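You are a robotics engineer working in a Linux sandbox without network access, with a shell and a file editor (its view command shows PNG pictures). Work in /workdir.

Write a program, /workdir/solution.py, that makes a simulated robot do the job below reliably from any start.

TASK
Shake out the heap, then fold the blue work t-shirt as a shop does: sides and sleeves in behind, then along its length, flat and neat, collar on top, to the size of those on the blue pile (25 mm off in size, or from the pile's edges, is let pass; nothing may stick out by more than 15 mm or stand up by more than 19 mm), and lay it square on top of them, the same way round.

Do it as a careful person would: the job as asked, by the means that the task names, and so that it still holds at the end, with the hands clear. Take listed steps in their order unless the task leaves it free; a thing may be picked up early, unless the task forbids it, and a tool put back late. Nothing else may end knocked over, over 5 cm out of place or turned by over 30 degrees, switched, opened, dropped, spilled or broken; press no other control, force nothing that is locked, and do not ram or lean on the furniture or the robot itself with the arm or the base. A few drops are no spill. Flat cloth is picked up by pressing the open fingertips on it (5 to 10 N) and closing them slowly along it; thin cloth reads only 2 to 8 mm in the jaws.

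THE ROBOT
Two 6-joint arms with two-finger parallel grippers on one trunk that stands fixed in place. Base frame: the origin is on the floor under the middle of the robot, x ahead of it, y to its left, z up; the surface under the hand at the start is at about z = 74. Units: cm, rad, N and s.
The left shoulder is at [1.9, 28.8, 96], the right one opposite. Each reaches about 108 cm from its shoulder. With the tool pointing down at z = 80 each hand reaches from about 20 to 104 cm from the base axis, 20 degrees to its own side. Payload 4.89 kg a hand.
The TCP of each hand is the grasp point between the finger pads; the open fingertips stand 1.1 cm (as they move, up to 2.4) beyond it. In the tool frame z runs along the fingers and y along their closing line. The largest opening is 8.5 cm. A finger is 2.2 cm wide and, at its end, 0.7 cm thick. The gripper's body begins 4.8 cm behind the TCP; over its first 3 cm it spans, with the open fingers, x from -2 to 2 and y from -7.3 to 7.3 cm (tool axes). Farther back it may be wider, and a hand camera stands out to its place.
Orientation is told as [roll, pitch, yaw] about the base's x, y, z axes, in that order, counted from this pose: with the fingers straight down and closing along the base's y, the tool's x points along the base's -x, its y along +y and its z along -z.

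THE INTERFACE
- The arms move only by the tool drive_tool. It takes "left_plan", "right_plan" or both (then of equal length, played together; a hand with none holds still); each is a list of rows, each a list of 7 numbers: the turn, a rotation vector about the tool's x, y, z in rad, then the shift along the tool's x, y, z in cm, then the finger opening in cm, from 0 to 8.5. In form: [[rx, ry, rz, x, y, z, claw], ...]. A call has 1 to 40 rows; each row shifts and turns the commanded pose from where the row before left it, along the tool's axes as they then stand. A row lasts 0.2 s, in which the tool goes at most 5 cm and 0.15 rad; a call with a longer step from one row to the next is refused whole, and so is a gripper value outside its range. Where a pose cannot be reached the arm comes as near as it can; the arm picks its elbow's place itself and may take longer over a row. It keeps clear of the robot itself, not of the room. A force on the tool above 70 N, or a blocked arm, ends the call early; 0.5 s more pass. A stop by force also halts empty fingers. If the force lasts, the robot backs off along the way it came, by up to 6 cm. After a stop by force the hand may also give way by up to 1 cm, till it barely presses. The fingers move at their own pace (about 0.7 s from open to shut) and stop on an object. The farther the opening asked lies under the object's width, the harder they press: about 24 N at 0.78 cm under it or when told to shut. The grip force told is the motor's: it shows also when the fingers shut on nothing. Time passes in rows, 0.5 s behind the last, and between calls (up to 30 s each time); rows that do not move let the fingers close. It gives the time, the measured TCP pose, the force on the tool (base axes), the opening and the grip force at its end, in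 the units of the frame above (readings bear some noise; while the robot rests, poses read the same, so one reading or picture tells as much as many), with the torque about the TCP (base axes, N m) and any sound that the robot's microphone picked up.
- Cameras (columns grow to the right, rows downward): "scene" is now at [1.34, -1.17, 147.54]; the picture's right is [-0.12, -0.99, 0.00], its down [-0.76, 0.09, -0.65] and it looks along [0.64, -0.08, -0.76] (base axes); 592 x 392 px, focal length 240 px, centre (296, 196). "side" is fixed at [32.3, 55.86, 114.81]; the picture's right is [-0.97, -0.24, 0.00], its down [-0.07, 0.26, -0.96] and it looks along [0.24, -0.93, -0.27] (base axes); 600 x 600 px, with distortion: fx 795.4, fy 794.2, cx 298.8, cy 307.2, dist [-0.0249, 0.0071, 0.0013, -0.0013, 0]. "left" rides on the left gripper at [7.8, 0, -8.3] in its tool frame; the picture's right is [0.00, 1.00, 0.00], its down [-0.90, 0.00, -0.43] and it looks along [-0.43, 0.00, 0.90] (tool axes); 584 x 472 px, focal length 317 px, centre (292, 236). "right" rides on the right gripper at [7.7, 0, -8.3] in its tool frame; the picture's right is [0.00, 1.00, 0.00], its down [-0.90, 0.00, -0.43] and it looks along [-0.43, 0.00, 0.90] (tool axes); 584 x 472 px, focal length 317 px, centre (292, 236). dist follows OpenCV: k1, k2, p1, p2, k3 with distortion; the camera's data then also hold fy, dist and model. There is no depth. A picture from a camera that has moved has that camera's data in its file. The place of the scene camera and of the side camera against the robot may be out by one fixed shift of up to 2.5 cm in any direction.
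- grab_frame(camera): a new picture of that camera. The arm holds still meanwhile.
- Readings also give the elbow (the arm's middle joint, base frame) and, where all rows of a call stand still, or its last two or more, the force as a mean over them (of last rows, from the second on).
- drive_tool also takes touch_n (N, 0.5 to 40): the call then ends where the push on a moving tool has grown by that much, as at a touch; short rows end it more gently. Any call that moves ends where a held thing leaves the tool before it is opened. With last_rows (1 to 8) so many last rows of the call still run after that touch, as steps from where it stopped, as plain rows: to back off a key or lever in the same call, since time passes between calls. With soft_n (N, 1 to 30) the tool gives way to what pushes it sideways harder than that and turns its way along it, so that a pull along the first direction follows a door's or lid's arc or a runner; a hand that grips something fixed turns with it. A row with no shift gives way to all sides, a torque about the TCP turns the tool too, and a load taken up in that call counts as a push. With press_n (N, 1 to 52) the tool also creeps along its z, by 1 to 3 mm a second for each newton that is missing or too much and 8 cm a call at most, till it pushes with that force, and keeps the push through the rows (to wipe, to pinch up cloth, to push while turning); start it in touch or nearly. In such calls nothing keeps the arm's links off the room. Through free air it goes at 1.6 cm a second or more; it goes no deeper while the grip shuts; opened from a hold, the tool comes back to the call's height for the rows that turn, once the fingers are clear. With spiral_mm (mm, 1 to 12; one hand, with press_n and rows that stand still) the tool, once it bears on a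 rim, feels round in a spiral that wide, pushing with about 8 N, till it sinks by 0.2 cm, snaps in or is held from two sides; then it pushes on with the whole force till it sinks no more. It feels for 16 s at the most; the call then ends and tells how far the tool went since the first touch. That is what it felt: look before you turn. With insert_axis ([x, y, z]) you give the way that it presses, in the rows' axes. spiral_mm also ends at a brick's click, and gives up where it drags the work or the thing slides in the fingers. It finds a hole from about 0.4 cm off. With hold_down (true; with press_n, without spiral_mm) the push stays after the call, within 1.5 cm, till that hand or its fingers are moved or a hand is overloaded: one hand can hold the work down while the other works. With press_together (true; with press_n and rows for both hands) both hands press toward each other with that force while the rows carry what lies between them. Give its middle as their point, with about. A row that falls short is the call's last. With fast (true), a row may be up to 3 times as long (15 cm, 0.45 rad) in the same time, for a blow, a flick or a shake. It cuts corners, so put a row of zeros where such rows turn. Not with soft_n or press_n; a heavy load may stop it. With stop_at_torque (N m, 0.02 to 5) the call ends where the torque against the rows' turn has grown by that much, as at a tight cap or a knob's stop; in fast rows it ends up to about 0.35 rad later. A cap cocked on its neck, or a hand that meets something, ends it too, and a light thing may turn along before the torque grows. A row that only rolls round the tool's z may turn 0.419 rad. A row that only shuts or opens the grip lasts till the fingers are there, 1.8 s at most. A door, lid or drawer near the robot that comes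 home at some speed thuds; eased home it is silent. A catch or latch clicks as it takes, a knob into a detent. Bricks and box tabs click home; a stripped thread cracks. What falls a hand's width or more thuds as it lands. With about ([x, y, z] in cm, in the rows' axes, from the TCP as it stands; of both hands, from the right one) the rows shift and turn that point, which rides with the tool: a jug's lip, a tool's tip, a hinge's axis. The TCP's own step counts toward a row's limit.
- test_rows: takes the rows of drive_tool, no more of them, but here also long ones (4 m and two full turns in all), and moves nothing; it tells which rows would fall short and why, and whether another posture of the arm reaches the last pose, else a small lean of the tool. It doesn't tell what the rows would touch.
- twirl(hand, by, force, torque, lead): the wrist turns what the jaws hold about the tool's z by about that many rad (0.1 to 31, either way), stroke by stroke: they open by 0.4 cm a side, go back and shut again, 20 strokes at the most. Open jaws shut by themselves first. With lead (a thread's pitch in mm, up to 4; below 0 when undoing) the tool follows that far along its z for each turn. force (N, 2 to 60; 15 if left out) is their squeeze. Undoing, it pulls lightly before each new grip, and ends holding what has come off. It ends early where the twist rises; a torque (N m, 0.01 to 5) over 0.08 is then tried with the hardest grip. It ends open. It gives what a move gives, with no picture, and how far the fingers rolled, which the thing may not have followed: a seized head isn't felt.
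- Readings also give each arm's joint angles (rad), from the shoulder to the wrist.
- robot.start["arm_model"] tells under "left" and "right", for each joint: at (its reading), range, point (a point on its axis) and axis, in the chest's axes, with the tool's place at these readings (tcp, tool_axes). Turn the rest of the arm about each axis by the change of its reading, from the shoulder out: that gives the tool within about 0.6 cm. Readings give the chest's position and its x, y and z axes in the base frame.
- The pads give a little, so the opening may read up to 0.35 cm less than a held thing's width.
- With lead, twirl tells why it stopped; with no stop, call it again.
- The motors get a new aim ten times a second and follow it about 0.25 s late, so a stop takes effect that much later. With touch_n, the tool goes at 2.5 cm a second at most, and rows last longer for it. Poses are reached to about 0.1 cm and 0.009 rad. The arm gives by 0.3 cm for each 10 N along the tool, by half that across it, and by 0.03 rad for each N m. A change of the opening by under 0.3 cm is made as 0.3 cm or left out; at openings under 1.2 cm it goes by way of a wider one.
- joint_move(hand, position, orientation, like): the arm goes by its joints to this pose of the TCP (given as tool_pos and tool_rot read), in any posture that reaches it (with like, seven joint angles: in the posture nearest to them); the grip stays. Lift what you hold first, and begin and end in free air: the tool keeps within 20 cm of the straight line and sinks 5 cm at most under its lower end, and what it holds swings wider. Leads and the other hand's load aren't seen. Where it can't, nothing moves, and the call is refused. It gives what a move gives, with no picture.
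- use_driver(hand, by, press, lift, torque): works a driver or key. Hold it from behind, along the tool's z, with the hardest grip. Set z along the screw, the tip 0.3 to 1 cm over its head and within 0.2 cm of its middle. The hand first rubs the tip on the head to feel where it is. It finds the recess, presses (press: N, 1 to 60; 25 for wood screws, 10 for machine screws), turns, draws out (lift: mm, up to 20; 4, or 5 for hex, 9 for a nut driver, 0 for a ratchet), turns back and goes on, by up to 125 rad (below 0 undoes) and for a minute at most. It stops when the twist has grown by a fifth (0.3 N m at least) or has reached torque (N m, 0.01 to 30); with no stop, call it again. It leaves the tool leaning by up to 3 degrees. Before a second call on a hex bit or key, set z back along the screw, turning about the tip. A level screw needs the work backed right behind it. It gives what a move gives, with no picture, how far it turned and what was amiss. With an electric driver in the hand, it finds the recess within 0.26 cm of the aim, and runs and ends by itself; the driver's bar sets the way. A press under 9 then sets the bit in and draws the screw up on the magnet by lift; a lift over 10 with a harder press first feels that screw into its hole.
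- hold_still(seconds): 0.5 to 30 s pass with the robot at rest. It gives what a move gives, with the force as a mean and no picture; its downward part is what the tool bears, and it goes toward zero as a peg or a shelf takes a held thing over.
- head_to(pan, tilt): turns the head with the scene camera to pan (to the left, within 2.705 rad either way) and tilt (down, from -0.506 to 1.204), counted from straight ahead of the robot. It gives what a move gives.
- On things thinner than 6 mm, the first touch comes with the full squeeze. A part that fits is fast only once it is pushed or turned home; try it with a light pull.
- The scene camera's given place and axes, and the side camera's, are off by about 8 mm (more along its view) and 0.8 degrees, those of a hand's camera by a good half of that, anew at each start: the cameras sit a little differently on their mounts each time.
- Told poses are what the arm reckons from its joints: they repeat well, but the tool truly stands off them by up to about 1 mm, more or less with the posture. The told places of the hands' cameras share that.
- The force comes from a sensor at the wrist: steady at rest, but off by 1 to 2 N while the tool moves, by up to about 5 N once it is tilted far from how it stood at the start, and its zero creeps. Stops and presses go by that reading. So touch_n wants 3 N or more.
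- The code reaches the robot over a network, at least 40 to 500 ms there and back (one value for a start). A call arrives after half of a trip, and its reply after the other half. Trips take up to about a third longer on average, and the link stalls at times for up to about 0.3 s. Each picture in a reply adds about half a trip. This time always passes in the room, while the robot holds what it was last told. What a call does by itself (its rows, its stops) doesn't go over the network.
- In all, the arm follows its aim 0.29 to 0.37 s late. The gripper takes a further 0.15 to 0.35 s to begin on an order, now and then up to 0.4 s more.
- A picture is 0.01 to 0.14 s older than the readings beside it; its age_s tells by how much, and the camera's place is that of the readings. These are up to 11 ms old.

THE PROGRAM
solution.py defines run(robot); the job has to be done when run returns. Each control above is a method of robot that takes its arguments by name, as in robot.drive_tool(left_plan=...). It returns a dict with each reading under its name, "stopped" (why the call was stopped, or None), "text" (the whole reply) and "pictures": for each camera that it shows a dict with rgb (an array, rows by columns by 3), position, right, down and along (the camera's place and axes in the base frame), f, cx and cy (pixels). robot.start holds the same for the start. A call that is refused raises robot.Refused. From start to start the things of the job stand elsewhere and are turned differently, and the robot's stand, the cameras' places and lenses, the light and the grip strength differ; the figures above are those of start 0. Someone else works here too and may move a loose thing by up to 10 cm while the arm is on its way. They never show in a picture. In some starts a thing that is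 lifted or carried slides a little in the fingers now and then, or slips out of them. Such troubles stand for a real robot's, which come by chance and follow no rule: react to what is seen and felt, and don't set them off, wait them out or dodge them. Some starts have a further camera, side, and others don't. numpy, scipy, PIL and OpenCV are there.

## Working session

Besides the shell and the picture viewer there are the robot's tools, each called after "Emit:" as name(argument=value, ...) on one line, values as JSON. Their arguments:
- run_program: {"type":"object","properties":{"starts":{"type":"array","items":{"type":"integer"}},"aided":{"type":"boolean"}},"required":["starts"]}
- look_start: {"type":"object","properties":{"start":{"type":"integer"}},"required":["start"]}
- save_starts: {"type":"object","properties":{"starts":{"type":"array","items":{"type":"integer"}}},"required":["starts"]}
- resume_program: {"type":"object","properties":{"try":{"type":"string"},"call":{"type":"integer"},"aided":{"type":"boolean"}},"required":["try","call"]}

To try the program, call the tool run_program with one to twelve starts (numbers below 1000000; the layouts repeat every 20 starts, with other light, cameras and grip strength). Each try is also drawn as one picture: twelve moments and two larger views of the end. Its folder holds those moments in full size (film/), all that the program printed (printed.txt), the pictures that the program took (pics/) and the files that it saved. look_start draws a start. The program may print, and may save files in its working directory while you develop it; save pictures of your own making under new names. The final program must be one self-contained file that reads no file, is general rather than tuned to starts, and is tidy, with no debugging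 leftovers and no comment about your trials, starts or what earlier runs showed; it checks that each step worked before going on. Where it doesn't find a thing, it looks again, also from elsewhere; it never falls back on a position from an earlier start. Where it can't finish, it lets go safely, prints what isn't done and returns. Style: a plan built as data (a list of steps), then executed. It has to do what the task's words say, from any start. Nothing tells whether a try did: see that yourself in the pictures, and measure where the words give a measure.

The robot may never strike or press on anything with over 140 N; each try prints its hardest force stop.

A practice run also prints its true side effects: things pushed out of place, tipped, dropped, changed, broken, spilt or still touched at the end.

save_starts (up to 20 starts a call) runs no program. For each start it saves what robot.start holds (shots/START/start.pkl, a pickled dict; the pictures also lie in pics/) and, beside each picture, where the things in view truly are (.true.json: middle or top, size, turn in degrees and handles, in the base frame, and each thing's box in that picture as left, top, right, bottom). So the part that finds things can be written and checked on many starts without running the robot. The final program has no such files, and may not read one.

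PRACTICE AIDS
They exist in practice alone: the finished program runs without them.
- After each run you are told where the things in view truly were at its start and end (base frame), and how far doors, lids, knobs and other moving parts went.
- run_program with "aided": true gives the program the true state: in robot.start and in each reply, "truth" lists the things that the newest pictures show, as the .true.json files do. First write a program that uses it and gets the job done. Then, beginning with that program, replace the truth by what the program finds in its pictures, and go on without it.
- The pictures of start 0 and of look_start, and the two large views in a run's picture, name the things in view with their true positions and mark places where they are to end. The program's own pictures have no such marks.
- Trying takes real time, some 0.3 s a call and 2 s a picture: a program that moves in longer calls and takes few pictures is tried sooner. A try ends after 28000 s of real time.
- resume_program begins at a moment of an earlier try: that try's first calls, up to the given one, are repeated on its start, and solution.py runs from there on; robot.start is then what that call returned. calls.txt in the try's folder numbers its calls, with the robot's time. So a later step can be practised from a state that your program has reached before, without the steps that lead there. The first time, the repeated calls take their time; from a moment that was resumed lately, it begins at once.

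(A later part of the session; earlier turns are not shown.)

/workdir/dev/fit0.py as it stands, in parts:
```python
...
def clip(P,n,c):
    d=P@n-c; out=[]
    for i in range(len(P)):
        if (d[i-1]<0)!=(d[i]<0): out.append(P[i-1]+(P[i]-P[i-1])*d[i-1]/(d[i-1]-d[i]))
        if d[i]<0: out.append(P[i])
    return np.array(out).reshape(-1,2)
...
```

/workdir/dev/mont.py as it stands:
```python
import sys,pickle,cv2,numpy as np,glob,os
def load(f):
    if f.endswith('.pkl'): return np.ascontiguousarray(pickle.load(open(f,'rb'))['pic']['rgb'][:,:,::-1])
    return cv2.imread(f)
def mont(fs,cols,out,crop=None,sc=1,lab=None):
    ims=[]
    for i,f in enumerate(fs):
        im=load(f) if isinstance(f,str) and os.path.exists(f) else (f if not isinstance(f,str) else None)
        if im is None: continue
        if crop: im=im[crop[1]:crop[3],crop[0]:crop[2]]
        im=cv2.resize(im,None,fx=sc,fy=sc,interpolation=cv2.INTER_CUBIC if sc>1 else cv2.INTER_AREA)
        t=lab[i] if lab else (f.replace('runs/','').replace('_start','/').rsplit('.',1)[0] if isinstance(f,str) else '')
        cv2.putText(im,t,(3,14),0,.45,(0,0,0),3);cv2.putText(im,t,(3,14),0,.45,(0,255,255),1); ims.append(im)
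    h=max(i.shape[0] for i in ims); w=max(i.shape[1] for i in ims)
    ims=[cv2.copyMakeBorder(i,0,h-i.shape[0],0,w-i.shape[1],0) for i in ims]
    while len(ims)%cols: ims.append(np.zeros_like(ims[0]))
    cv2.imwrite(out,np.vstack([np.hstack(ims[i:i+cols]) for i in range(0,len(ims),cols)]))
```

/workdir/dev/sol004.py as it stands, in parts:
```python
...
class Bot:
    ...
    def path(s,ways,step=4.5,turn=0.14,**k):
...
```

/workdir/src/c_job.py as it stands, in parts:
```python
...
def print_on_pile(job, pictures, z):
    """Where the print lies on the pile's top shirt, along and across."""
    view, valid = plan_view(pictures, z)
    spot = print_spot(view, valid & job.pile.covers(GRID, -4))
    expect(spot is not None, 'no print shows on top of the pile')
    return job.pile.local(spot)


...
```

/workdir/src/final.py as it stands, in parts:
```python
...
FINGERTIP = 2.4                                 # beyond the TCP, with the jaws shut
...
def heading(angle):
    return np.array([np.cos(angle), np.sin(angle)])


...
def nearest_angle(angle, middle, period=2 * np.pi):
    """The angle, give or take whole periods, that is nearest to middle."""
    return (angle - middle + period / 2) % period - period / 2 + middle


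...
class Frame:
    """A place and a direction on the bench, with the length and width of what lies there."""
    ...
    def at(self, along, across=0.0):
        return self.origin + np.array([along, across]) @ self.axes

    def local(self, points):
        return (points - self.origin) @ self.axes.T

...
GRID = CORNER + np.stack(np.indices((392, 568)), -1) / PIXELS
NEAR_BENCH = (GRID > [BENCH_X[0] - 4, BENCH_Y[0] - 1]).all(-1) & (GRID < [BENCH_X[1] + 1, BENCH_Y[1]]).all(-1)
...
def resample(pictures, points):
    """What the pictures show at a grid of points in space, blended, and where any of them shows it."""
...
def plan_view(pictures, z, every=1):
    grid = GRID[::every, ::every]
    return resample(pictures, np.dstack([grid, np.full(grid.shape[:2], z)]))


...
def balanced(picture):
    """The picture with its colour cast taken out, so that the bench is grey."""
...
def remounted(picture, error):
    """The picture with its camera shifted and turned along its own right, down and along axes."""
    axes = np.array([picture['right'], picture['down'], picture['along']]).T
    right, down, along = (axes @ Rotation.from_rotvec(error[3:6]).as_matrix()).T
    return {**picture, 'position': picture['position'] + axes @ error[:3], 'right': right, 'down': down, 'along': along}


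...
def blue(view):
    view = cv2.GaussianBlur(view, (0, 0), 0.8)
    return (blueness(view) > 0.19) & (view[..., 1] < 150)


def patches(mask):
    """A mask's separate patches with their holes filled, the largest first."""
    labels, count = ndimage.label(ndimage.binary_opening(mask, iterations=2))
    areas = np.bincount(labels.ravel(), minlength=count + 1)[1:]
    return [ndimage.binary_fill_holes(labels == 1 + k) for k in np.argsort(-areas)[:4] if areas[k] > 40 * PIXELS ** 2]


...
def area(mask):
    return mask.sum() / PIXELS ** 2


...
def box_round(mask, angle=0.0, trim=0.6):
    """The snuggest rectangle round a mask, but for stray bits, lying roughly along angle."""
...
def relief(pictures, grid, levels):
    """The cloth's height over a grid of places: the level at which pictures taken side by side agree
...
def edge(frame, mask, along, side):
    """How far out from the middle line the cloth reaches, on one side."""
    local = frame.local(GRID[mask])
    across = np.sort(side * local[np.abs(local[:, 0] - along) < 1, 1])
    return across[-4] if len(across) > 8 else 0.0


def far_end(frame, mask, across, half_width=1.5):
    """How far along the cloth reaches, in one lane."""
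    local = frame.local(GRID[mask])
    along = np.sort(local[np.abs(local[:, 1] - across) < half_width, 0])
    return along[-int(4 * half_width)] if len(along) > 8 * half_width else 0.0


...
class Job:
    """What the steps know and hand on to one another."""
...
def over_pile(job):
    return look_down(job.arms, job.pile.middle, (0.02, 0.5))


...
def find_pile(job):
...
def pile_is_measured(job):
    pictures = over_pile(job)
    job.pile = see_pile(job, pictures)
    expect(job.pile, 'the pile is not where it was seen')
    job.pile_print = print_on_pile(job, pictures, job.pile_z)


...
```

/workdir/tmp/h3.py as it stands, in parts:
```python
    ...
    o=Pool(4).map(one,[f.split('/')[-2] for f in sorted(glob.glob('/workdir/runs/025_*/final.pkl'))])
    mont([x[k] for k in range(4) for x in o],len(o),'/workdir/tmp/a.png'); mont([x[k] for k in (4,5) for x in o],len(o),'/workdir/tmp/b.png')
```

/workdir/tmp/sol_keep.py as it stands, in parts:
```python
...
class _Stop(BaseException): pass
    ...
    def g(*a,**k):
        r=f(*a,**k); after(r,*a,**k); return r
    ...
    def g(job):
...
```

Emit:
run_program(starts=[200,201,203,205,207,208,210,212,214,216,217,219], aided=false)

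```text
start 200: the program ran to its end; ended at 409 s after 190 calls; force stops 0; side effects: none; picture: runs/026_start200/film.png
truly, at the start (base frame, cm): blue work t-shirt middle [58.4, -4.5, 78.1], its own corners (two of the hem, then the upper outer ends) [[48.9, -5.8, 74.9], [59.2, -2.3, 74.1], [49.8, -15.2, 74.8], [50.8, 1.9, 74.1]], the middle of its top edge [69.0, -8.0, 74.4], 12% lying open; folded work t-shirt middle [55.9, 43.6, 76.9], turned -93.0 degrees; folded work t-shirt middle [56.4, 42.4, 74.9], turned -95.0 degrees
truly, at the end (base frame, cm): blue work t-shirt middle [53.8, 43.1, 79.0], its own corners (two of the hem, then the upper outer ends) [[66.2, 49.6, 79.5], [63.6, 34.8, 79.2], [58.1, 39.6, 78.4], [53.9, 47.7, 78.4]], the middle of its top edge [73.0, 42.4, 78.1], 31% lying open
The shirt lies folded on the pile.

start 201: the program ran to its end; ended at 472 s after 218 calls; force stops 0; side effects: none; picture: runs/026_start201/film.png
truly, at the start (base frame, cm): blue work t-shirt middle [59.4, -6.6, 78.6], its own corners (two of the hem, then the upper outer ends) [[69.2, -10.9, 74.2], [66.0, -9.0, 74.1], [69.0, -2.7, 77.0], [69.0, -4.1, 74.4]], the middle of its top edge [53.6, -4.5, 81.9], 12% lying open; folded work t-shirt middle [59.3, 45.2, 76.9], turned -81.0 degrees; folded work t-shirt middle [59.8, 45.4, 74.9], turned -84.0 degrees
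truly, at the end (base frame, cm): blue work t-shirt middle [56.7, 44.1, 79.1], its own corners (two of the hem, then the upper outer ends) [[66.8, 50.8, 78.8], [67.2, 38.4, 78.8], [58.3, 38.9, 78.5], [59.6, 45.4, 78.4]], the middle of its top edge [76.2, 45.4, 78.1], 31% lying open
Could not shake out the heap: stopped in row 6 (right hand): the held thing left the tool; the commanded pose is now the measured one
The shirt lies folded on the pile.

start 203: the program ran to its end; ended at 506 s after 218 calls; force stops 0; side effects: none; picture: runs/026_start203/film.png
truly, at the start (base frame, cm): blue work t-shirt middle [59.6, -7.5, 78.1], its own corners (two of the hem, then the upper outer ends) [[69.1, -6.2, 74.9], [58.8, -9.7, 74.1], [68.2, 3.2, 74.8], [67.2, -14.0, 74.1]], the middle of its top edge [49.0, -4.0, 74.4], 12% lying open; folded work t-shirt middle [59.7, 42.6, 76.9], turned -108.0 degrees; folded work t-shirt middle [59.7, 42.7, 74.9], turned -111.0 degrees
truly, at the end (base frame, cm): blue work t-shirt middle [59.1, 43.1, 79.1], its own corners (two of the hem, then the upper outer ends) [[72.6, 46.9, 79.9], [69.5, 35.6, 79.4], [66.1, 38.3, 78.9], [64.1, 40.2, 80.1]], the middle of its top edge [76.3, 36.9, 78.1], 30% lying open
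Could not lay the shirt face down: the shirt does not lie flat
The shirt lies folded on the pile.

start 205: the program ran to its end; ended at 848 s after 322 calls; force stops 0; side effects: none; picture: runs/026_start205/film.png
truly, at the start (base frame, cm): blue work t-shirt middle [59.6, -7.5, 78.1], its own corners (two of the hem, then the upper outer ends) [[69.1, -6.2, 74.9], [58.8, -9.7, 74.1], [68.2, 3.2, 74.8], [67.2, -14.0, 74.1]], the middle of its top edge [49.0, -4.0, 74.4], 12% lying open; folded work t-shirt middle [55.9, 41.7, 76.9], turned -83.0 degrees; folded work t-shirt middle [56.4, 41.6, 74.9], turned -86.0 degrees
truly, at the end (base frame, cm): blue work t-shirt middle [53.6, 40.7, 79.1], its own corners (two of the hem, then the upper outer ends) [[64.7, 46.7, 78.9], [65.1, 33.8, 79.1], [60.3, 41.1, 78.5], [59.5, 42.4, 79.2]], the middle of its top edge [72.6, 40.2, 78.1], 31% lying open
Could not lay the shirt on the pile: the shirt's print does not lie over the pile's
The shirt lies folded on the pile.

start 207: the program ran to its end; ended at 434 s after 190 calls; force stops 0; side effects: none; picture: runs/026_start207/film.png
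truly, at the start (base frame, cm): blue work t-shirt middle [58.4, -4.5, 78.1], its own corners (two of the hem, then the upper outer ends) [[48.9, -5.8, 74.9], [59.2, -2.3, 74.1], [49.8, -15.2, 74.8], [50.8, 1.9, 74.1]], the middle of its top edge [69.0, -8.0, 74.4], 12% lying open; folded work t-shirt middle [55.9, 40.7, 76.9], turned -85.0 degrees; folded work t-shirt middle [56.4, 40.4, 74.9], turned -88.0 degrees
truly, at the end (base frame, cm): blue work t-shirt middle [53.6, 40.4, 79.1], its own corners (two of the hem, then the upper outer ends) [[64.4, 47.7, 78.9], [65.1, 38.8, 78.8], [60.1, 40.2, 79.3], [58.4, 38.7, 80.2]], the middle of its top edge [72.6, 40.9, 78.1], 31% lying open
The shirt lies folded on the pile.

start 208: the program ran to its end; ended at 438 s after 190 calls; force stops 0; side effects: none; picture: runs/026_start208/film.png
truly, at the start (base frame, cm): blue work t-shirt middle [58.4, -4.5, 78.1], its own corners (two of the hem, then the upper outer ends) [[48.9, -5.8, 74.9], [59.2, -2.3, 74.1], [49.8, -15.2, 74.8], [50.8, 1.9, 74.1]], the middle of its top edge [69.0, -8.0, 74.4], 12% lying open; folded work t-shirt middle [57.0, 40.7, 76.9], turned -85.0 degrees; folded work t-shirt middle [57.5, 40.5, 74.9], turned -87.0 degrees
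truly, at the end (base frame, cm): blue work t-shirt middle [54.7, 39.9, 79.0], its own corners (two of the hem, then the upper outer ends) [[64.7, 45.4, 79.1], [65.4, 35.1, 78.8], [62.3, 39.3, 78.9], [54.6, 43.7, 78.5]], the middle of its top edge [74.1, 40.9, 78.1], 31% lying open
The shirt lies folded on the pile.

start 210: the program ran to its end; ended at 496 s after 202 calls; force stops 0; side effects: none; picture: runs/026_start210/film.png
truly, at the start (base frame, cm): blue work t-shirt middle [59.4, -6.6, 78.6], its own corners (two of the hem, then the upper outer ends) [[69.2, -10.9, 74.2], [66.0, -9.0, 74.1], [69.0, -2.7, 77.0], [69.0, -4.0, 74.4]], the middle of its top edge [53.6, -4.5, 81.9], 12% lying open; folded work t-shirt middle [59.9, 41.9, 76.9], turned -76.0 degrees; folded work t-shirt middle [60.3, 41.6, 74.9], turned -79.0 degrees
truly, at the end (base frame, cm): blue work t-shirt middle [57.9, 40.5, 79.1], its own corners (two of the hem, then the upper outer ends) [[68.7, 47.4, 78.9], [70.0, 34.3, 79.4], [64.6, 42.4, 78.9], [59.3, 47.4, 78.9]], the middle of its top edge [76.6, 44.7, 78.1], 30% lying open
The shirt lies folded on the pile.

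start 212: the program ran to its end; ended at 449 s after 192 calls; force stops 0; side effects: none; picture: runs/026_start212/film.png
truly, at the start (base frame, cm): blue work t-shirt middle [58.4, -4.5, 78.1], its own corners (two of the hem, then the upper outer ends) [[48.9, -5.8, 74.9], [59.2, -2.3, 74.1], [49.8, -15.2, 74.8], [50.8, 1.9, 74.1]], the middle of its top edge [69.0, -8.0, 74.4], 12% lying open; folded work t-shirt middle [58.3, 43.2, 76.9], turned -92.0 degrees; folded work t-shirt middle [58.9, 42.1, 74.9], turned -94.0 degrees
truly, at the end (base frame, cm): blue work t-shirt middle [56.0, 43.2, 79.0], its own corners (two of the hem, then the upper outer ends) [[66.6, 47.1, 79.5], [66.3, 37.3, 79.0], [63.6, 42.7, 78.4], [58.5, 47.2, 79.4]], the middle of its top edge [75.3, 41.9, 78.1], 31% lying open
The shirt lies folded on the pile.

start 214: the program ran to its end; ended at 503 s after 188 calls; force stops 0; side effects: none; picture: runs/026_start214/film.png
truly, at the start (base frame, cm): blue work t-shirt middle [59.4, -6.6, 78.6], its own corners (two of the hem, then the upper outer ends) [[69.2, -10.9, 74.2], [66.0, -9.0, 74.1], [69.0, -2.7, 77.0], [69.0, -4.1, 74.4]], the middle of its top edge [53.6, -4.5, 81.9], 12% lying open; folded work t-shirt middle [57.1, 41.7, 76.9], turned -84.0 degrees; folded work t-shirt middle [57.6, 41.4, 74.9], turned -87.0 degrees
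truly, at the end (base frame, cm): blue work t-shirt middle [55.6, 41.1, 79.1], its own corners (two of the hem, then the upper outer ends) [[66.3, 48.7, 79.0], [67.6, 37.8, 79.2], [60.7, 37.3, 78.4], [55.1, 43.7, 78.9]], the middle of its top edge [74.6, 42.7, 78.1], 30% lying open
The shirt lies folded on the pile.

start 216: the program ran to its end; ended at 595 s after 261 calls; force stops 0; side effects: none; picture: runs/026_start216/film.png
truly, at the start (base frame, cm): blue work t-shirt middle [58.4, -4.5, 78.1], its own corners (two of the hem, then the upper outer ends) [[48.9, -5.8, 74.9], [59.2, -2.3, 74.1], [49.8, -15.2, 74.8], [50.8, 1.9, 74.1]], the middle of its top edge [69.0, -8.0, 74.4], 12% lying open; folded work t-shirt middle [60.2, 44.1, 76.9], turned -78.0 degrees; folded work t-shirt middle [60.6, 44.0, 74.9], turned -80.0 degrees
truly, at the end (base frame, cm): blue work t-shirt middle [58.1, 43.3, 79.1], its own corners (two of the hem, then the upper outer ends) [[69.8, 48.5, 79.0], [71.2, 39.4, 78.2], [65.7, 42.3, 80.4], [57.4, 44.3, 78.5]], the middle of its top edge [76.4, 48.5, 78.1], 30% lying open
Could not fold in one side and sleeve: the side has not folded in evenly
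The shirt lies folded on the pile.

start 217: the program ran to its end; ended at 399 s after 186 calls; force stops 0; side effects: none; picture: runs/026_start217/film.png
truly, at the start (base frame, cm): blue work t-shirt middle [59.6, -7.5, 78.1], its own corners (two of the hem, then the upper outer ends) [[69.1, -6.2, 74.9], [58.8, -9.7, 74.1], [68.2, 3.2, 74.8], [67.2, -13.9, 74.1]], the middle of its top edge [49.0, -4.0, 74.4], 12% lying open; folded work t-shirt middle [57.4, 42.8, 76.9], turned -88.0 degrees; folded work t-shirt middle [58.0, 42.1, 74.9], turned -91.0 degrees
truly, at the end (base frame, cm): blue work t-shirt middle [55.8, 42.3, 79.1], its own corners (two of the hem, then the upper outer ends) [[65.5, 49.4, 78.8], [65.4, 37.7, 78.9], [65.7, 40.8, 79.8], [54.8, 47.4, 78.6]], the middle of its top edge [74.9, 42.2, 78.1], 31% lying open
Could not lay the shirt face down: the shirt does not lie flat
The pictures do not show how high the shirt stands up.
The shirt lies folded on the pile.

start 219: the program ran to its end; ended at 744 s after 317 calls; force stops 0; side effects: none; picture: runs/026_start219/film.png
truly, at the start (base frame, cm): blue work t-shirt middle [58.4, -4.5, 78.1], its own corners (two of the hem, then the upper outer ends) [[48.9, -5.8, 74.9], [59.2, -2.3, 74.1], [49.8, -15.2, 74.8], [50.8, 1.9, 74.1]], the middle of its top edge [69.0, -8.0, 74.4], 12% lying open; folded work t-shirt middle [60.7, 44.8, 76.9], turned -108.0 degrees; folded work t-shirt middle [60.7, 44.8, 74.9], turned -111.0 degrees
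truly, at the end (base frame, cm): blue work t-shirt middle [57.5, 45.2, 79.1], its own corners (two of the hem, then the upper outer ends) [[68.9, 45.4, 79.7], [64.9, 36.3, 79.1], [64.7, 42.1, 80.5], [58.4, 49.5, 78.9]], the middle of its top edge [75.6, 37.9, 78.1], 31% lying open
Could not pat the shirt flat: stopped in row 38 (left hand): the held thing left the tool; the commanded pose is now the measured one
Could not pat the shirt flat: stopped in row 27 (left hand): the held thing left the tool; the commanded pose is now the measured one
The shirt lies folded on the pile.
```

```bash
cd /workdir/runs; ls 026_start200 026_start200/film; ls 026_start200/pics | tail -30; tail -30 026_start200/calls.txt; cat /workdir/tmp/c3.py /workdir/tmp/top.py; cat 026_start200/pics/$(ls 026_start200/pics | grep json | tail -1)
```

```text
026_start200:
calls.txt
film
film.png
pics
printed.txt
solution.py

026_start200/film:
00_0s.png
01_24s.png
02_52s.png
03_75s.png
04_103s.png
05_132s.png
06_161s.png
07_195s.png
08_223s.png
09_269s.png
10_337s.png
11_409s.png
184_left.json
184_left.png
187_left.json
187_left.png
189_left.json
189_left.png
191_left.json
191_left.png
195_left.json
195_left.png
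197_left.json
197_left.png
199_left.json
199_left.png
202_left.json
202_left.png
204_left.json
204_left.png
206_left.json
206_left.png
210_left.json
210_left.png
212_left.json
212_left.png
214_left.json
214_left.png
216_left.json
216_left.png
218_left.json
218_left.png
161 367.9 s grab_frame
162 368.9 s drive_tool
163 368.9 s grab_frame
164 375.2 s drive_tool
165 377.0 s drive_tool
166 377.1 s grab_frame
167 378.1 s drive_tool
168 378.1 s grab_frame
169 379.1 s drive_tool
170 379.2 s grab_frame
171 385.5 s drive_tool
172 387.2 s drive_tool
173 387.3 s grab_frame
174 388.3 s drive_tool
175 388.4 s grab_frame
176 389.3 s drive_tool
177 389.4 s grab_frame
178 395.8 s drive_tool
179 397.5 s drive_tool
180 397.6 s grab_frame
181 398.6 s drive_tool
182 398.8 s grab_frame
183 399.7 s drive_tool
184 399.8 s grab_frame
185 402.6 s drive_tool
186 402.8 s grab_frame
187 403.9 s drive_tool
188 404.0 s grab_frame
189 406.9 s drive_tool
190 409.3 s drive_tool
import sys,glob,pickle,re; sys.path.insert(0,'/workdir/src'); sys.path.insert(0,'/workdir/dev')
import final as S; from final import *
from mont import mont
np.set_printoptions(legacy='1.25',precision=2,suppress=True,linewidth=220)
def pic(r,n):
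    d=pickle.load(open(f'/workdir/runs/{r}/p{n:03d}.pkl','rb')); p=balanced(d['pic'])
    if d['mount'] is not None: p=remounted(p,d['mount']); p['last_row']=p['cy']+.12*p['f']
    return p
if __name__=='__main__':
  ims=[]
  for k in (12,13,14,15,16,17,18,19,0,2,6,9):
    r=f'021_start{k}'; L=open(f'/workdir/runs/{r}/log.txt').read(); job=Job(None); job.pile_z=float(re.findall(r'  pile F.*\) (\S+)',L)[1])
    job.pile=P=see_pile(job,[pic(r,26),pic(r,28)]); s=f'{k} pile {P.length:.1f} {P.width:.1f}'
    for f in sorted(glob.glob(f'/workdir/runs/{r}/v*_fold_length.pkl'))[:1]:
        n=int(f.split('/')[-1][1:4]); view,cloth=shirt_in(job,[pic(r,n-2),pic(r,n)],75.5); F,m=collar_frame(cloth,np.pi); sp=print_spot(view,ndimage.binary_erosion(cloth,iterations=8))
        s+=f' packet {F.length:.1f} {F.width:.1f} {m:.2f} {F.local(sp)}'
    print(s)
    for f in sorted(glob.glob(f'/workdir/runs/{r}/h*.jpg'))[-1:]:
        n=int(f[-7:-4]); p=pic(r,n); im=p['rgb'].astype('u1')[:,:,::-1].copy(); b=blue(p['rgb']); im[b&~ndimage.binary_erosion(b)]=(0,255,255); ims.append(im)
  mont(ims,3,'/workdir/tmp/a.png')
import sys,glob,os,re; sys.path.insert(0,'/workdir/tmp'); sys.path.insert(0,'/workdir/dev')
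from c3 import *
def rect(r,ns,F,z,k=10,box=None):
    ps=[pic(r,n) for n in ns]; A,C=np.meshgrid(np.arange(-5,43,1/k),np.arange(-21,21,1/k),indexing='ij')
    v,ok=resample(ps,np.dstack([F.origin+np.dstack([A,C])@F.axes,A*0+z])); b=blue(v); g=v.mean(2); m=np.median(g[b])
    im=np.where(b[...,None],np.clip(128+(g-m)/m*128*2,0,255)[...,None]*[1,.95,.85],v[...,::-1]).clip(0,255).astype('u1').copy()
    for e,c in ((0,(0,200,0)),(2.5,(0,0,220)),(-2.5,(0,0,220))):
        l=F.length; cv2.rectangle(im,(int((21-14.3-e)*k),int((5+l/2-18.6-e)*k)),(int((21+14.3+e)*k),int((5+l/2+18.6+e)*k)),c,1)
    cv2.putText(im,r[4:],(4,14),0,.5,(0,0,255),1); return im
def both(r):
    R=f'/workdir/runs/{r}/'; L=open(R+'log.txt').read(); job=Job(None); job.pile_z=77.8
    P=re.findall(r'  pile F\((\S+?),(\S+?),(\S+?)deg,(\S+?)x(\S+?)\)',L)[-1]; P=list(map(float,P)); job.pile=Frame(np.array(P[:2]),np.radians(P[2]),*P[3:]); out=[np.zeros((480,420,3),'u1')]*2
    for f in sorted(glob.glob(R+'v*_fold_length.pkl'))[-1:]:
        n=int(f.split('/')[-1][1:4]); _,c=shirt_in(job,[pic(r,n-2),pic(r,n)],75.5); F,m=collar_frame(c,np.pi); out[0]=rect(r,(n-2,n),F,75.5)
        print(r,np.round([F.length,F.width],1),'ends',np.round([far_end(F,c,x) for x in (-11,0,11)],1))
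    if os.path.exists(R+'final.pkl'):
        o,a,l,w,z,n=pickle.load(open(R+'final.pkl','rb')); out[1]=rect(r,(n-2,n),Frame(o,a,l,w),z+1.8)
    return out
if __name__=='__main__':
    o=[both(r) for r in sys.argv[1:]]; mont([x[0] for x in o]+[x[1] for x in o],len(o),'/workdir/tmp/a.png',sc=min(1,4.6/len(o)))
{"position": [55.78, 43.59, 126.14], "right": [-0.0003, 1.0, -0.003], "down": [0.8794, 0.0016, 0.4762], "along": [0.4762, -0.0025, -0.8794], "f": 317.2, "cx": 292.0, "cy": 236.0, "age_s": 0.044}
```

View /workdir/runs/026_start200/film.png

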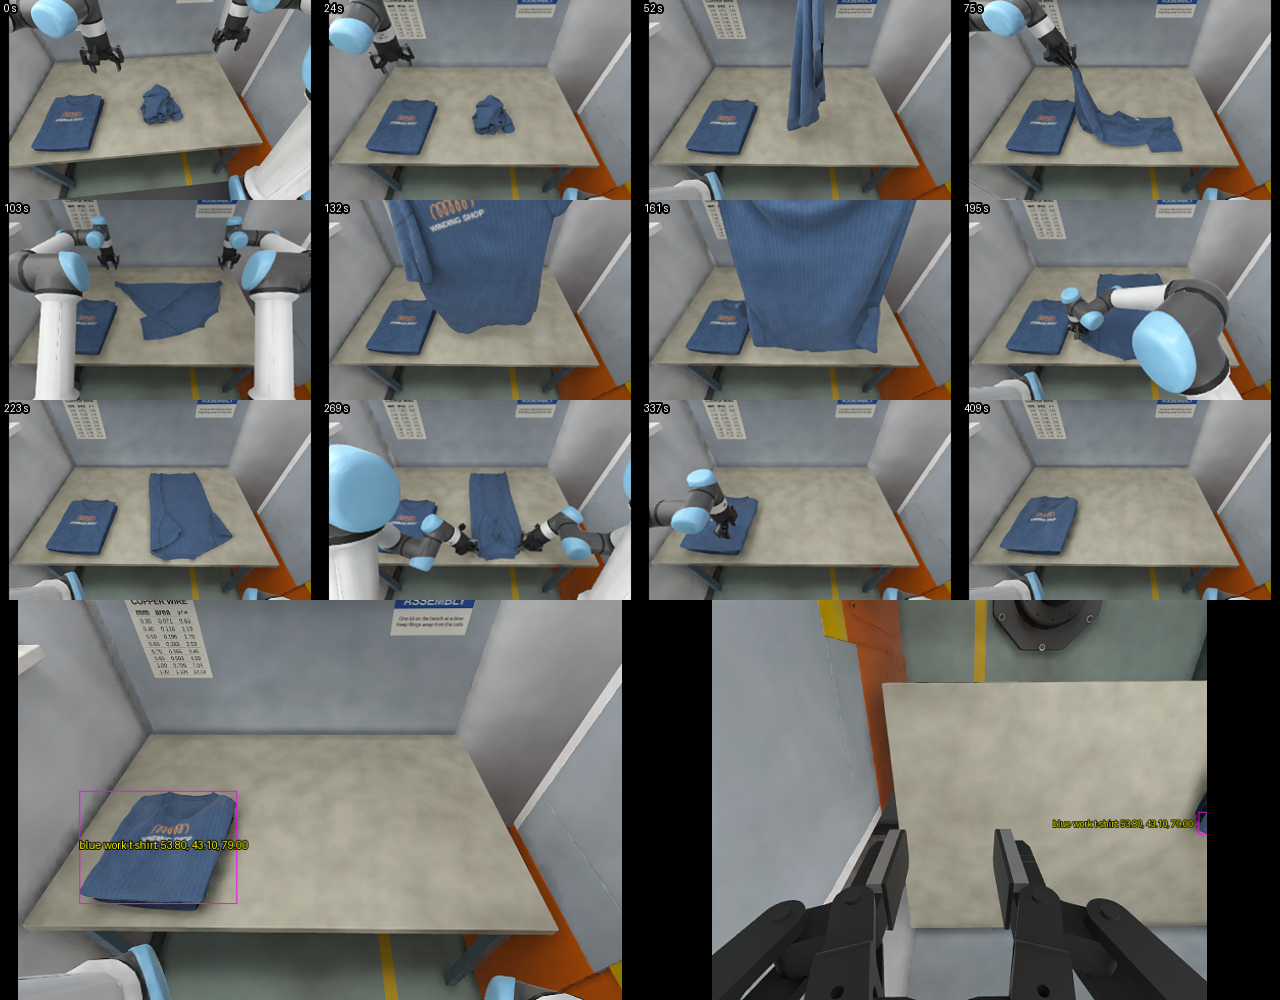

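```bash
cd /workdir; cat > tmp/u1.py <<'EOF'
import sys,glob,os,re,json,pickle; sys.path.insert(0,'/workdir/src'); sys.path.insert(0,'/workdir/dev')
import final as S; from final import *
from mont import mont
from multiprocessing import Pool
np.set_printoptions(legacy='1.25',precision=1,suppress=True,linewidth=220)
def load(f):
    d=json.load(open(f[:-4]+'.json')); d={k:np.array(v) if isinstance(v,list) else v for k,v in d.items()}
    d['rgb']=cv2.imread(f)[:,:,::-1].copy(); return d
class RA:
    def __init__(s,fs): s.fs=list(fs); s.mount_error={c:np.zeros(6) for c in ('left','right','scene')}
    def move(s,*a,**k): return True
    def call(s,*a,**k): pass
    def place(s,h): return np.array([0,0,77.8+FINGERTIP])
    def picture(s,c): return balanced(load(s.fs.pop(0)))
TRUE={200:(55.9,43.6,-93),201:(59.3,45.2,-81),203:(59.7,42.6,-108),205:(55.9,41.7,-83),207:(55.9,40.7,-85),208:(57,40.7,-85),210:(59.9,41.9,-76),212:(58.3,43.2,-92),214:(57.1,41.7,-84),216:(60.2,44.1,-78),217:(57.4,42.8,-88),219:(60.7,44.8,-108)}
def files(r): return [f for f in sorted(glob.glob(f'/workdir/runs/{r}/pics/*_left.png')) if not os.path.basename(f).startswith('000')]
def setup(r):
    fs=files(r); A=RA(fs); job=Job(A); find_pile(job); pile_is_measured(job); return fs,job
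def one(r):
    fs,job=setup(r); A=job.arms; n=int(r.split('start')[1]); t=TRUE.get(n); P0=job.pile
    if t:
        a=np.radians(t[2]+270); T=Frame(np.array(t[:2])-18.6*heading(a),a,37.2,28.6)
    else: T=Frame(P0.at(-.7),P0.angle,37.2,28.6)
    s=f'{r} pile seen vs true {T.local(P0.middle)-[18.6,0]} {np.degrees(nearest_angle(P0.angle-T.angle,0)):.1f}deg'
    A.fs=fs[-2:]; ps=over_pile(job); k=10
    G=np.dstack(np.meshgrid(np.arange(-5,43,1/k),np.arange(-21,21,1/k),indexing='ij'))
    v,ok=resample(ps,np.insert(T.origin+G@T.axes,2,79.3,axis=2)); b=blue(v); g=v.mean(2); m=np.median(g[b])
    im=np.where(b[...,None],np.clip(128+(g-m)/m*128*2,0,255)[...,None]*[1,.95,.85],v[...,::-1]).clip(0,255).astype('u1').copy()
    for e,c in ((0,(0,200,0)),(2.5,(0,0,220)),(-2.5,(0,0,220))): cv2.rectangle(im,(int((21-14.3-e)*k),int((5-e)*k)),(int((21+14.3+e)*k),int((5+37.2+e)*k)),c,1)
    cv2.putText(im,r[4:],(4,14),0,.5,(0,0,255),1)
    M=ndimage.binary_opening(ndimage.binary_fill_holes(b&ok),iterations=3); pts=G[M]
    s+=f' beyond: collar {-pts[:,0].min():.1f} fold {pts[:,0].max()-37.2:.1f} sides {pts[:,1].max()-14.3:.1f} {-pts[:,1].min()-14.3:.1f}'
    ps=[{**remounted(balanced(load(f)),A.mount_error['left'])} for f in fs[-5:-2]]
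    for p in ps: p['last_row']=p['cy']+.12*p['f']
    G=np.dstack(np.meshgrid(np.arange(-5,43,1/4),np.arange(-21,21,1/4),indexing='ij'))
    h=relief(ps,T.origin+G@T.axes,77.8+np.arange(.6,6.5,.1))
    if np.isfinite(h).any(): s+=f' | area {area(np.isfinite(h)):.0f} top {np.nanmax(h)-77.9:.1f} med {np.nanmedian(h)-77.9:.1f} rise {np.nanmax(h)-np.nanmedian(h):.1f} at {G.reshape(-1,2)[np.nanargmax(h)]}'
    hm=cv2.applyColorMap((np.nan_to_num(h-77.9)/4.5*255).clip(0,255).astype('u1'),cv2.COLORMAP_JET); hm[~np.isfinite(h)]=0
    return s,im,cv2.resize(hm,im.shape[1::-1],interpolation=cv2.INTER_NEAREST)
if __name__=='__main__':
    rs=[os.path.basename(d) for d in sorted(glob.glob(f'/workdir/runs/{sys.argv[1]}_*'))]
    o=Pool(4).map(one,rs)
    for x in o: print(x[0])
    mont([x[1] for x in o],4,'/workdir/tmp/a.png'); mont([x[2] for x in o],6,'/workdir/tmp/b.png',sc=.7)
EOF
ls runs/026_start200/pics | head -8; time python tmp/u1.py 026
```

```text
000_left.json
000_left.png
000_right.json
000_right.png
000_scene.json
000_scene.png
000_side.json
000_side.png
026_start200 pile seen vs true [0.1 0.1] 0.0deg beyond: collar -0.6 fold 0.2 sides 1.4 0.3 | area 970 top 3.1 med 2.0 rise 1.1 at [10.   9.2]
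026_start201 pile seen vs true [-0.3  0. ] -0.5deg beyond: collar 0.3 fold 1.3 sides 1.4 0.7 | area 940 top 3.3 med 2.1 rise 1.2 at [16.5 -2. ]
026_start203 pile seen vs true [-0.1  0.1] 0.0deg beyond: collar 0.3 fold -0.8 sides 0.7 1.2 | area 910 top 3.6 med 2.6 rise 1.0 at [10.8  5. ]
026_start205 pile seen vs true [0.1 0.4] 0.5deg beyond: collar -0.5 fold 1.5 sides 1.8 0.7 | area 508 top 3.4 med 2.2 rise 1.2 at [16.5  0.8]
026_start207 pile seen vs true [-0.2 -0. ] -0.5deg beyond: collar -0.3 fold 0.4 sides 1.3 0.9 | area 900 top 3.4 med 2.3 rise 1.1 at [15.2  2.5]
026_start208 pile seen vs true [0.2 0.2] 0.5deg beyond: collar -0.4 fold 0.7 sides 1.1 0.6 | area 931 top 3.7 med 2.5 rise 1.2 at [17.2 -3. ]
026_start210 pile seen vs true [ 0.  -0.1] -0.5deg beyond: collar -0.4 fold 1.1 sides 1.7 -0.4 | area 885 top 3.5 med 2.2 rise 1.3 at [16.2 -2.8]
026_start212 pile seen vs true [-0.2 -0.1] -0.5deg beyond: collar 0.0 fold 0.7 sides 0.7 0.6 | area 907 top 3.4 med 2.2 rise 1.2 at [15.8 -4.5]
026_start214 pile seen vs true [-0.1  0.2] -1.0deg beyond: collar 0.2 fold -0.4 sides 1.2 -0.0 | area 617 top 3.4 med 2.4 rise 1.0 at [18.8 -6. ]
026_start216 pile seen vs true [0.1 0.4] -0.0deg beyond: collar -0.9 fold -0.0 sides 1.9 0.4 | area 864 top 3.6 med 2.6 rise 1.0 at [ 35.8 -11. ]
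026_start217 pile seen vs true [-0.3  0.1] 0.0deg beyond: collar 0.4 fold -0.3 sides 1.3 0.3 | area 253 top 3.3 med 1.9 rise 1.4 at [16.2 -7.2]
026_start219 pile seen vs true [-0.1  0.1] 0.0deg beyond: collar -0.7 fold 1.8 sides 2.4 0.4 | area 926 top 3.6 med 2.4 rise 1.2 at [18.  -4.2]
real	0m9.646s
user	0m17.186s
sys	0m0.936s
```

View /workdir/tmp/a.png

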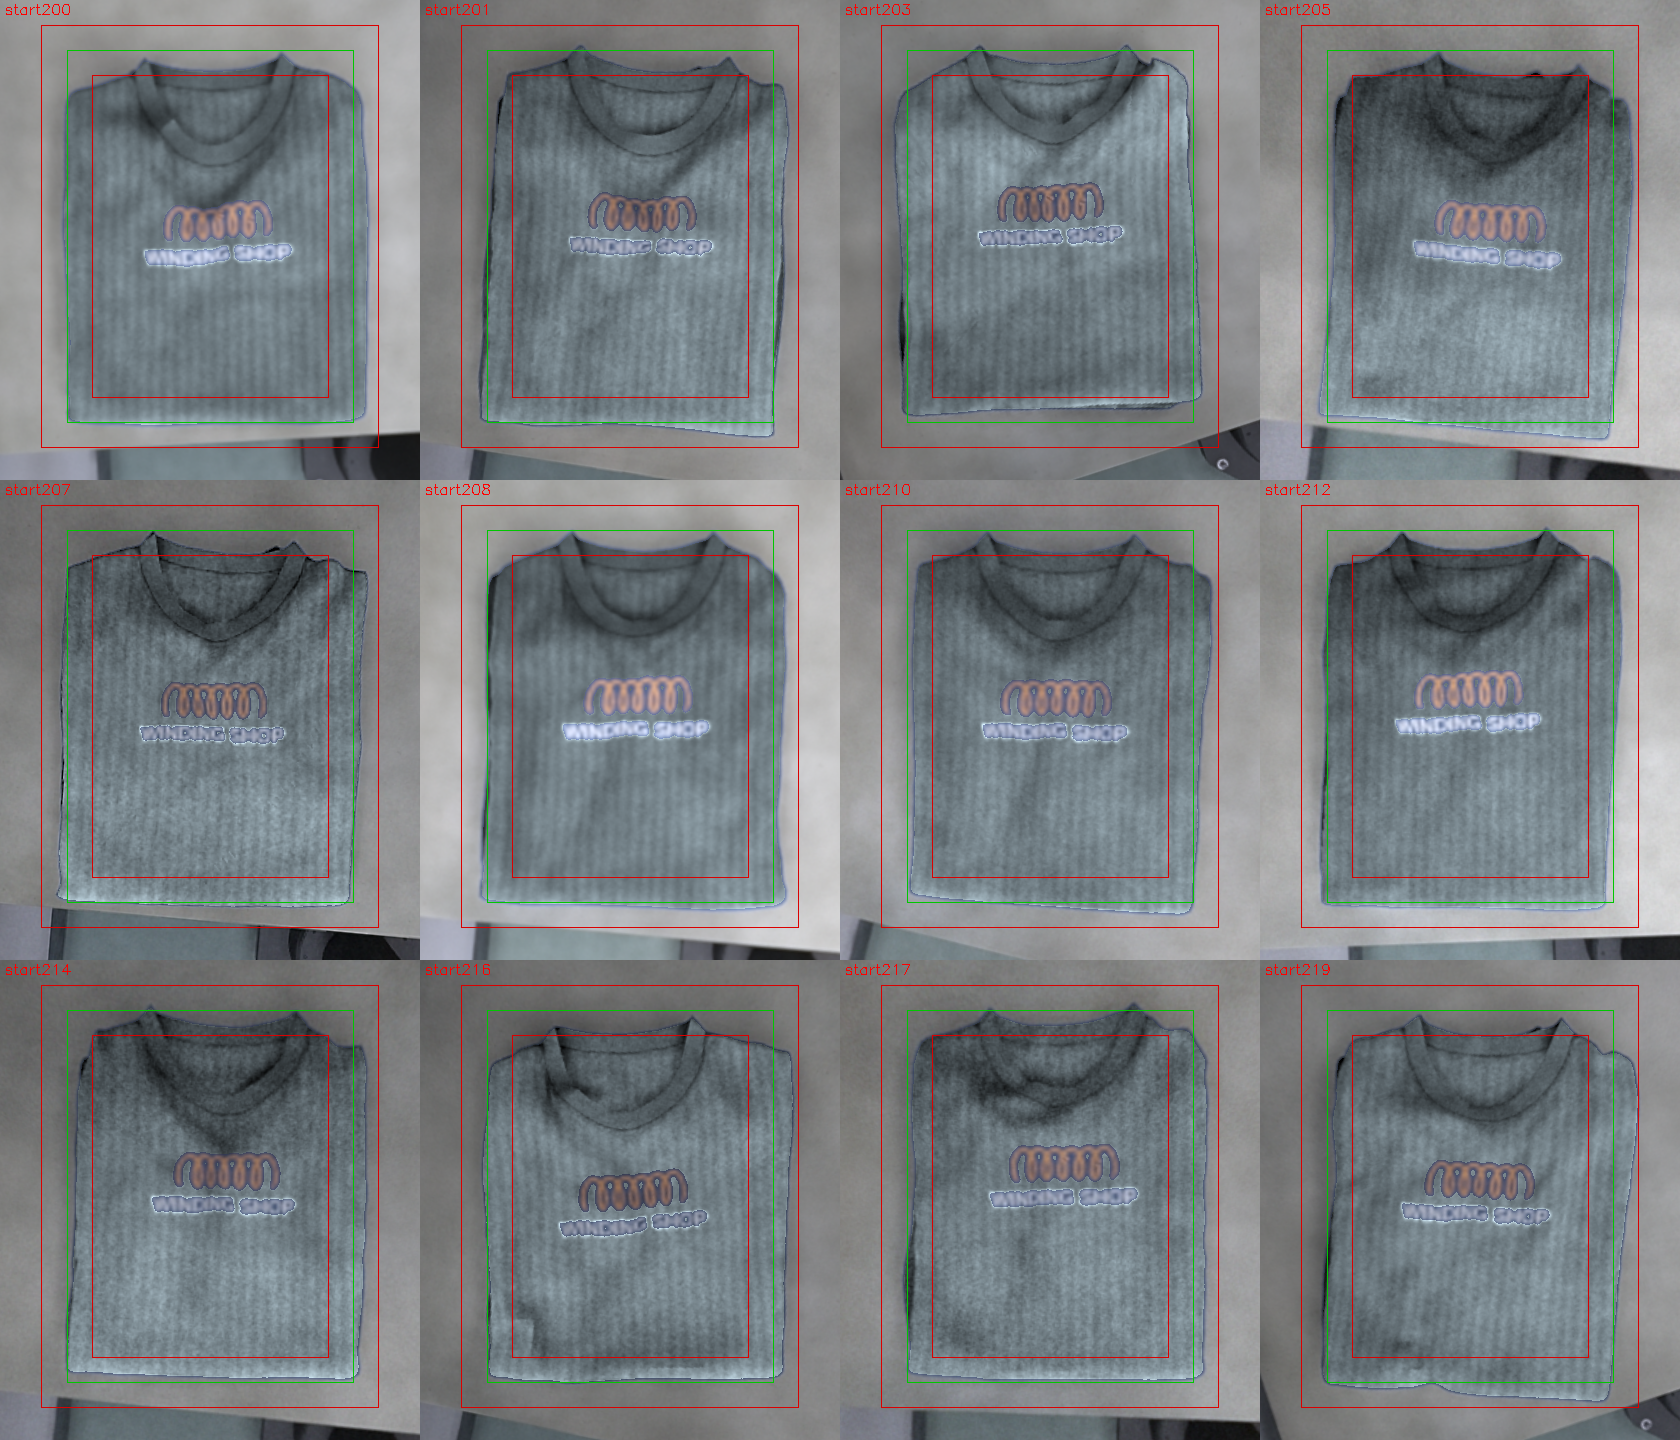

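View /workdir/tmp/b.png

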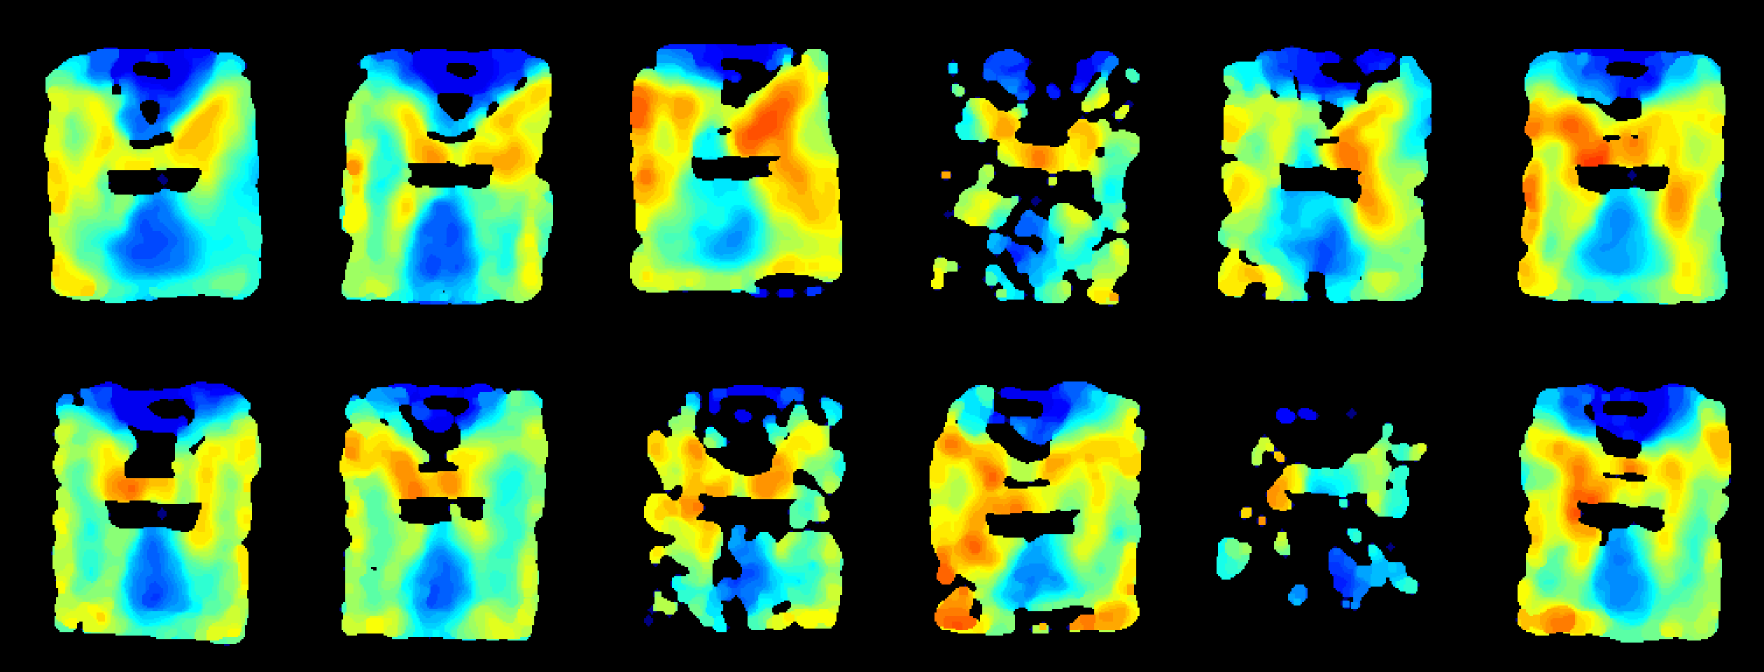

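```bash
cd /workdir; cat > tmp/u2.py <<'EOF'
import sys; sys.path.insert(0,'/workdir/tmp')
from u1 import *
def two(r):
    fs,job=setup(r); A=job.arms; n=int(r.split('start')[1]); t=TRUE[n]
    a=np.radians(t[2]+270); T=Frame(np.array(t[:2])-18.6*heading(a),a,37.2,28.6)
    A.fs=fs[-2:]; ps=over_pile(job); v,ok=plan_view(ps,79.7); M=[m for m in patches(blue(v)&ok&NEAR_BENCH)][0]
    e=np.array([[edge(T,M,al,s)-14.3 for al in (7,20,34)] for s in (1,-1)]); f=[far_end(T,M,x)-37.2 for x in (-11,0,11)]
    (c,wh,ang)=cv2.minAreaRect(T.local(GRID[M]).astype('f')); B=box_round(M,a); loc=B.local(GRID[M]); out=(np.abs(loc-[B.length/2,0])-[B.length/2,B.width/2]).max(0)
    v2,ok2=plan_view(ps,80.3); M2=patches(blue(v2)&ok2&NEAR_BENCH)[0]; P=job.pile; chk=(np.abs(P.local(GRID[M2])-[P.length/2,0])-[P.length/2,P.width/2]).max(0)
    pr=print_on_pile(job,ps,80.3)-job.pile_print
    return np.r_[n,t[2]+90,e.ravel(),f,-T.local(GRID[M])[:,0].min(),max(wh)+.25-37.2,min(wh)+.25-28.6,np.degrees(B.angle-a),out,chk,pr]
if __name__=='__main__':
    rs=[os.path.basename(d) for d in sorted(glob.glob(f'/workdir/runs/{sys.argv[1]}_*'))]
    o=np.array(Pool(4).map(two,rs)); print('n yaw | +side 7,20,34 | -side | fold -11,0,11 | collar | dL dW | turn | out | chk | print'); print(o); print(o.mean(0)); print(o.std(0))
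EOF
python tmp/u2.py 026; grep -n "" runs/026_start219/calls.txt | sed -n '128,165p' | cut -d: -f2 | tr '\n' ';'; echo; cat runs/026_start219/printed.txt
```

```text
n yaw | +side 7,20,34 | -side | fold -11,0,11 | collar | dL dW | turn | out | chk | print
[[200.   -3.    0.5   1.1   0.9  -0.1  -0.2  -0.4  -0.3  -0.2  -0.2  -0.8  -0.7   1.7   2.    1.    0.4   0.4   1.5  -0.1   1.1]
 [201.    9.    1.    0.7  -0.3  -1.4  -0.3   0.4  -0.3  -0.2   0.9  -0.1   0.3   1.1  -2.5   1.2   0.4   1.7   1.4  -0.6   1.4]
 [203.  -18.   -0.9  -0.2   0.4   0.9   0.3   0.1  -1.2  -1.7  -1.8  -0.1  -1.1   1.3   2.    1.2   0.3   0.2   1.4  -1.8   0.4]
 [205.    7.    1.3   1.1  -0.4  -1.1  -1.    0.2  -0.9   0.2   1.1  -0.7  -0.4   1.3  -4.5   1.1   0.5   1.8   1.7  -0.1   1.9]
 [207.    5.    1.    0.4  -0.6  -0.2   0.2   0.4  -0.4  -0.   -0.   -0.7  -0.5   1.3  -2.    1.1   0.3   0.7   1.3  -0.    0.8]
 [208.    5.    0.7   0.5   0.5  -0.4  -0.5   0.2  -0.2  -0.    0.3  -0.8  -0.    1.5  -0.5   1.1   0.4   0.9   1.1  -0.9   1. ]
 [210.   14.    1.3   0.5  -0.3  -1.1  -0.9  -0.7  -0.8   0.1   0.7  -0.7  -0.1   1.   -2.5   1.2   0.5   1.2   1.9  -0.5   0.9]
 [212.   -2.    0.3  -0.3  -1.   -0.3  -0.3   0.2   0.    0.2   0.3  -0.4   0.3   1.   -2.    1.4   0.5   1.    0.9  -1.1   0.3]
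 [214.    6.    0.9   0.9   0.1  -1.6  -1.1  -0.3  -1.3  -0.9  -0.7  -0.2  -0.9   0.6  -1.    1.    0.4   0.    1.2  -1.1   1.7]
 [216.   12.    1.5   1.    0.6  -0.5  -0.1  -0.6  -0.7  -0.7  -0.7  -1.2  -1.4   2.4  -0.5   1.2   0.4   0.2   1.7   0.8   0.3]
 [217.    2.    0.7   0.7   0.5  -1.   -0.8  -0.6  -1.1  -0.7  -0.6   0.2   0.1   1.1  -2.    1.5   0.3   0.4   1.4  -1.7   1.5]
 [219.  -18.    1.9   1.   -0.3  -1.2  -0.8   0.1   0.1   0.9   1.4  -1.1   0.2   1.6  -4.5   1.3   0.4   1.9   2.4  -0.1   1.2]]
[209.3   1.6   0.9   0.6   0.   -0.7  -0.5  -0.1  -0.6  -0.2   0.1  -0.6  -0.4   1.3  -1.5   1.2   0.4   0.9   1.5  -0.6   1. ]
[ 6.1 10.   0.7  0.4  0.6  0.7  0.4  0.4  0.5  0.6  0.9  0.4  0.6  0.4  2.   0.2  0.1  0.6  0.4  0.7  0.5]
128 286.6 s drive_tool;129 286.8 s grab_frame;130 289.6 s drive_tool;131 293.3 s drive_tool;132 296.1 s drive_tool;133 300.4 s drive_tool;134 305.0 s drive_tool;135 311.3 s drive_tool;136 315.5 s drive_tool;137 320.9 s drive_tool;138 323.0 s drive_tool;139 323.1 s grab_frame;140 324.4 s drive_tool;141 324.5 s grab_frame;142 333.0 s drive_tool;143 334.6 s drive_tool;144 336.8 s drive_tool;145 338.5 s drive_tool;146 338.6 s grab_frame;147 339.9 s drive_tool;148 340.0 s grab_frame;149 346.1 s drive_tool;150 347.8 s drive_tool;151 350.0 s drive_tool;152 352.3 s drive_tool;153 352.4 s grab_frame;154 353.7 s drive_tool;155 353.9 s grab_frame;156 356.6 s drive_tool;157 356.8 s grab_frame;158 358.0 s drive_tool;159 358.1 s grab_frame;160 361.6 s drive_tool;161 368.8 s drive_tool;162 373.7 s drive_tool;163 373.8 s grab_frame;164 377.6 s drive_tool;165 377.7 s grab_frame;
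Could not pat the shirt flat: stopped in row 38 (left hand): the held thing left the tool; the commanded pose is now the measured one
Could not pat the shirt flat: stopped in row 27 (left hand): the held thing left the tool; the commanded pose is now the measured one
The shirt lies folded on the pile.
```

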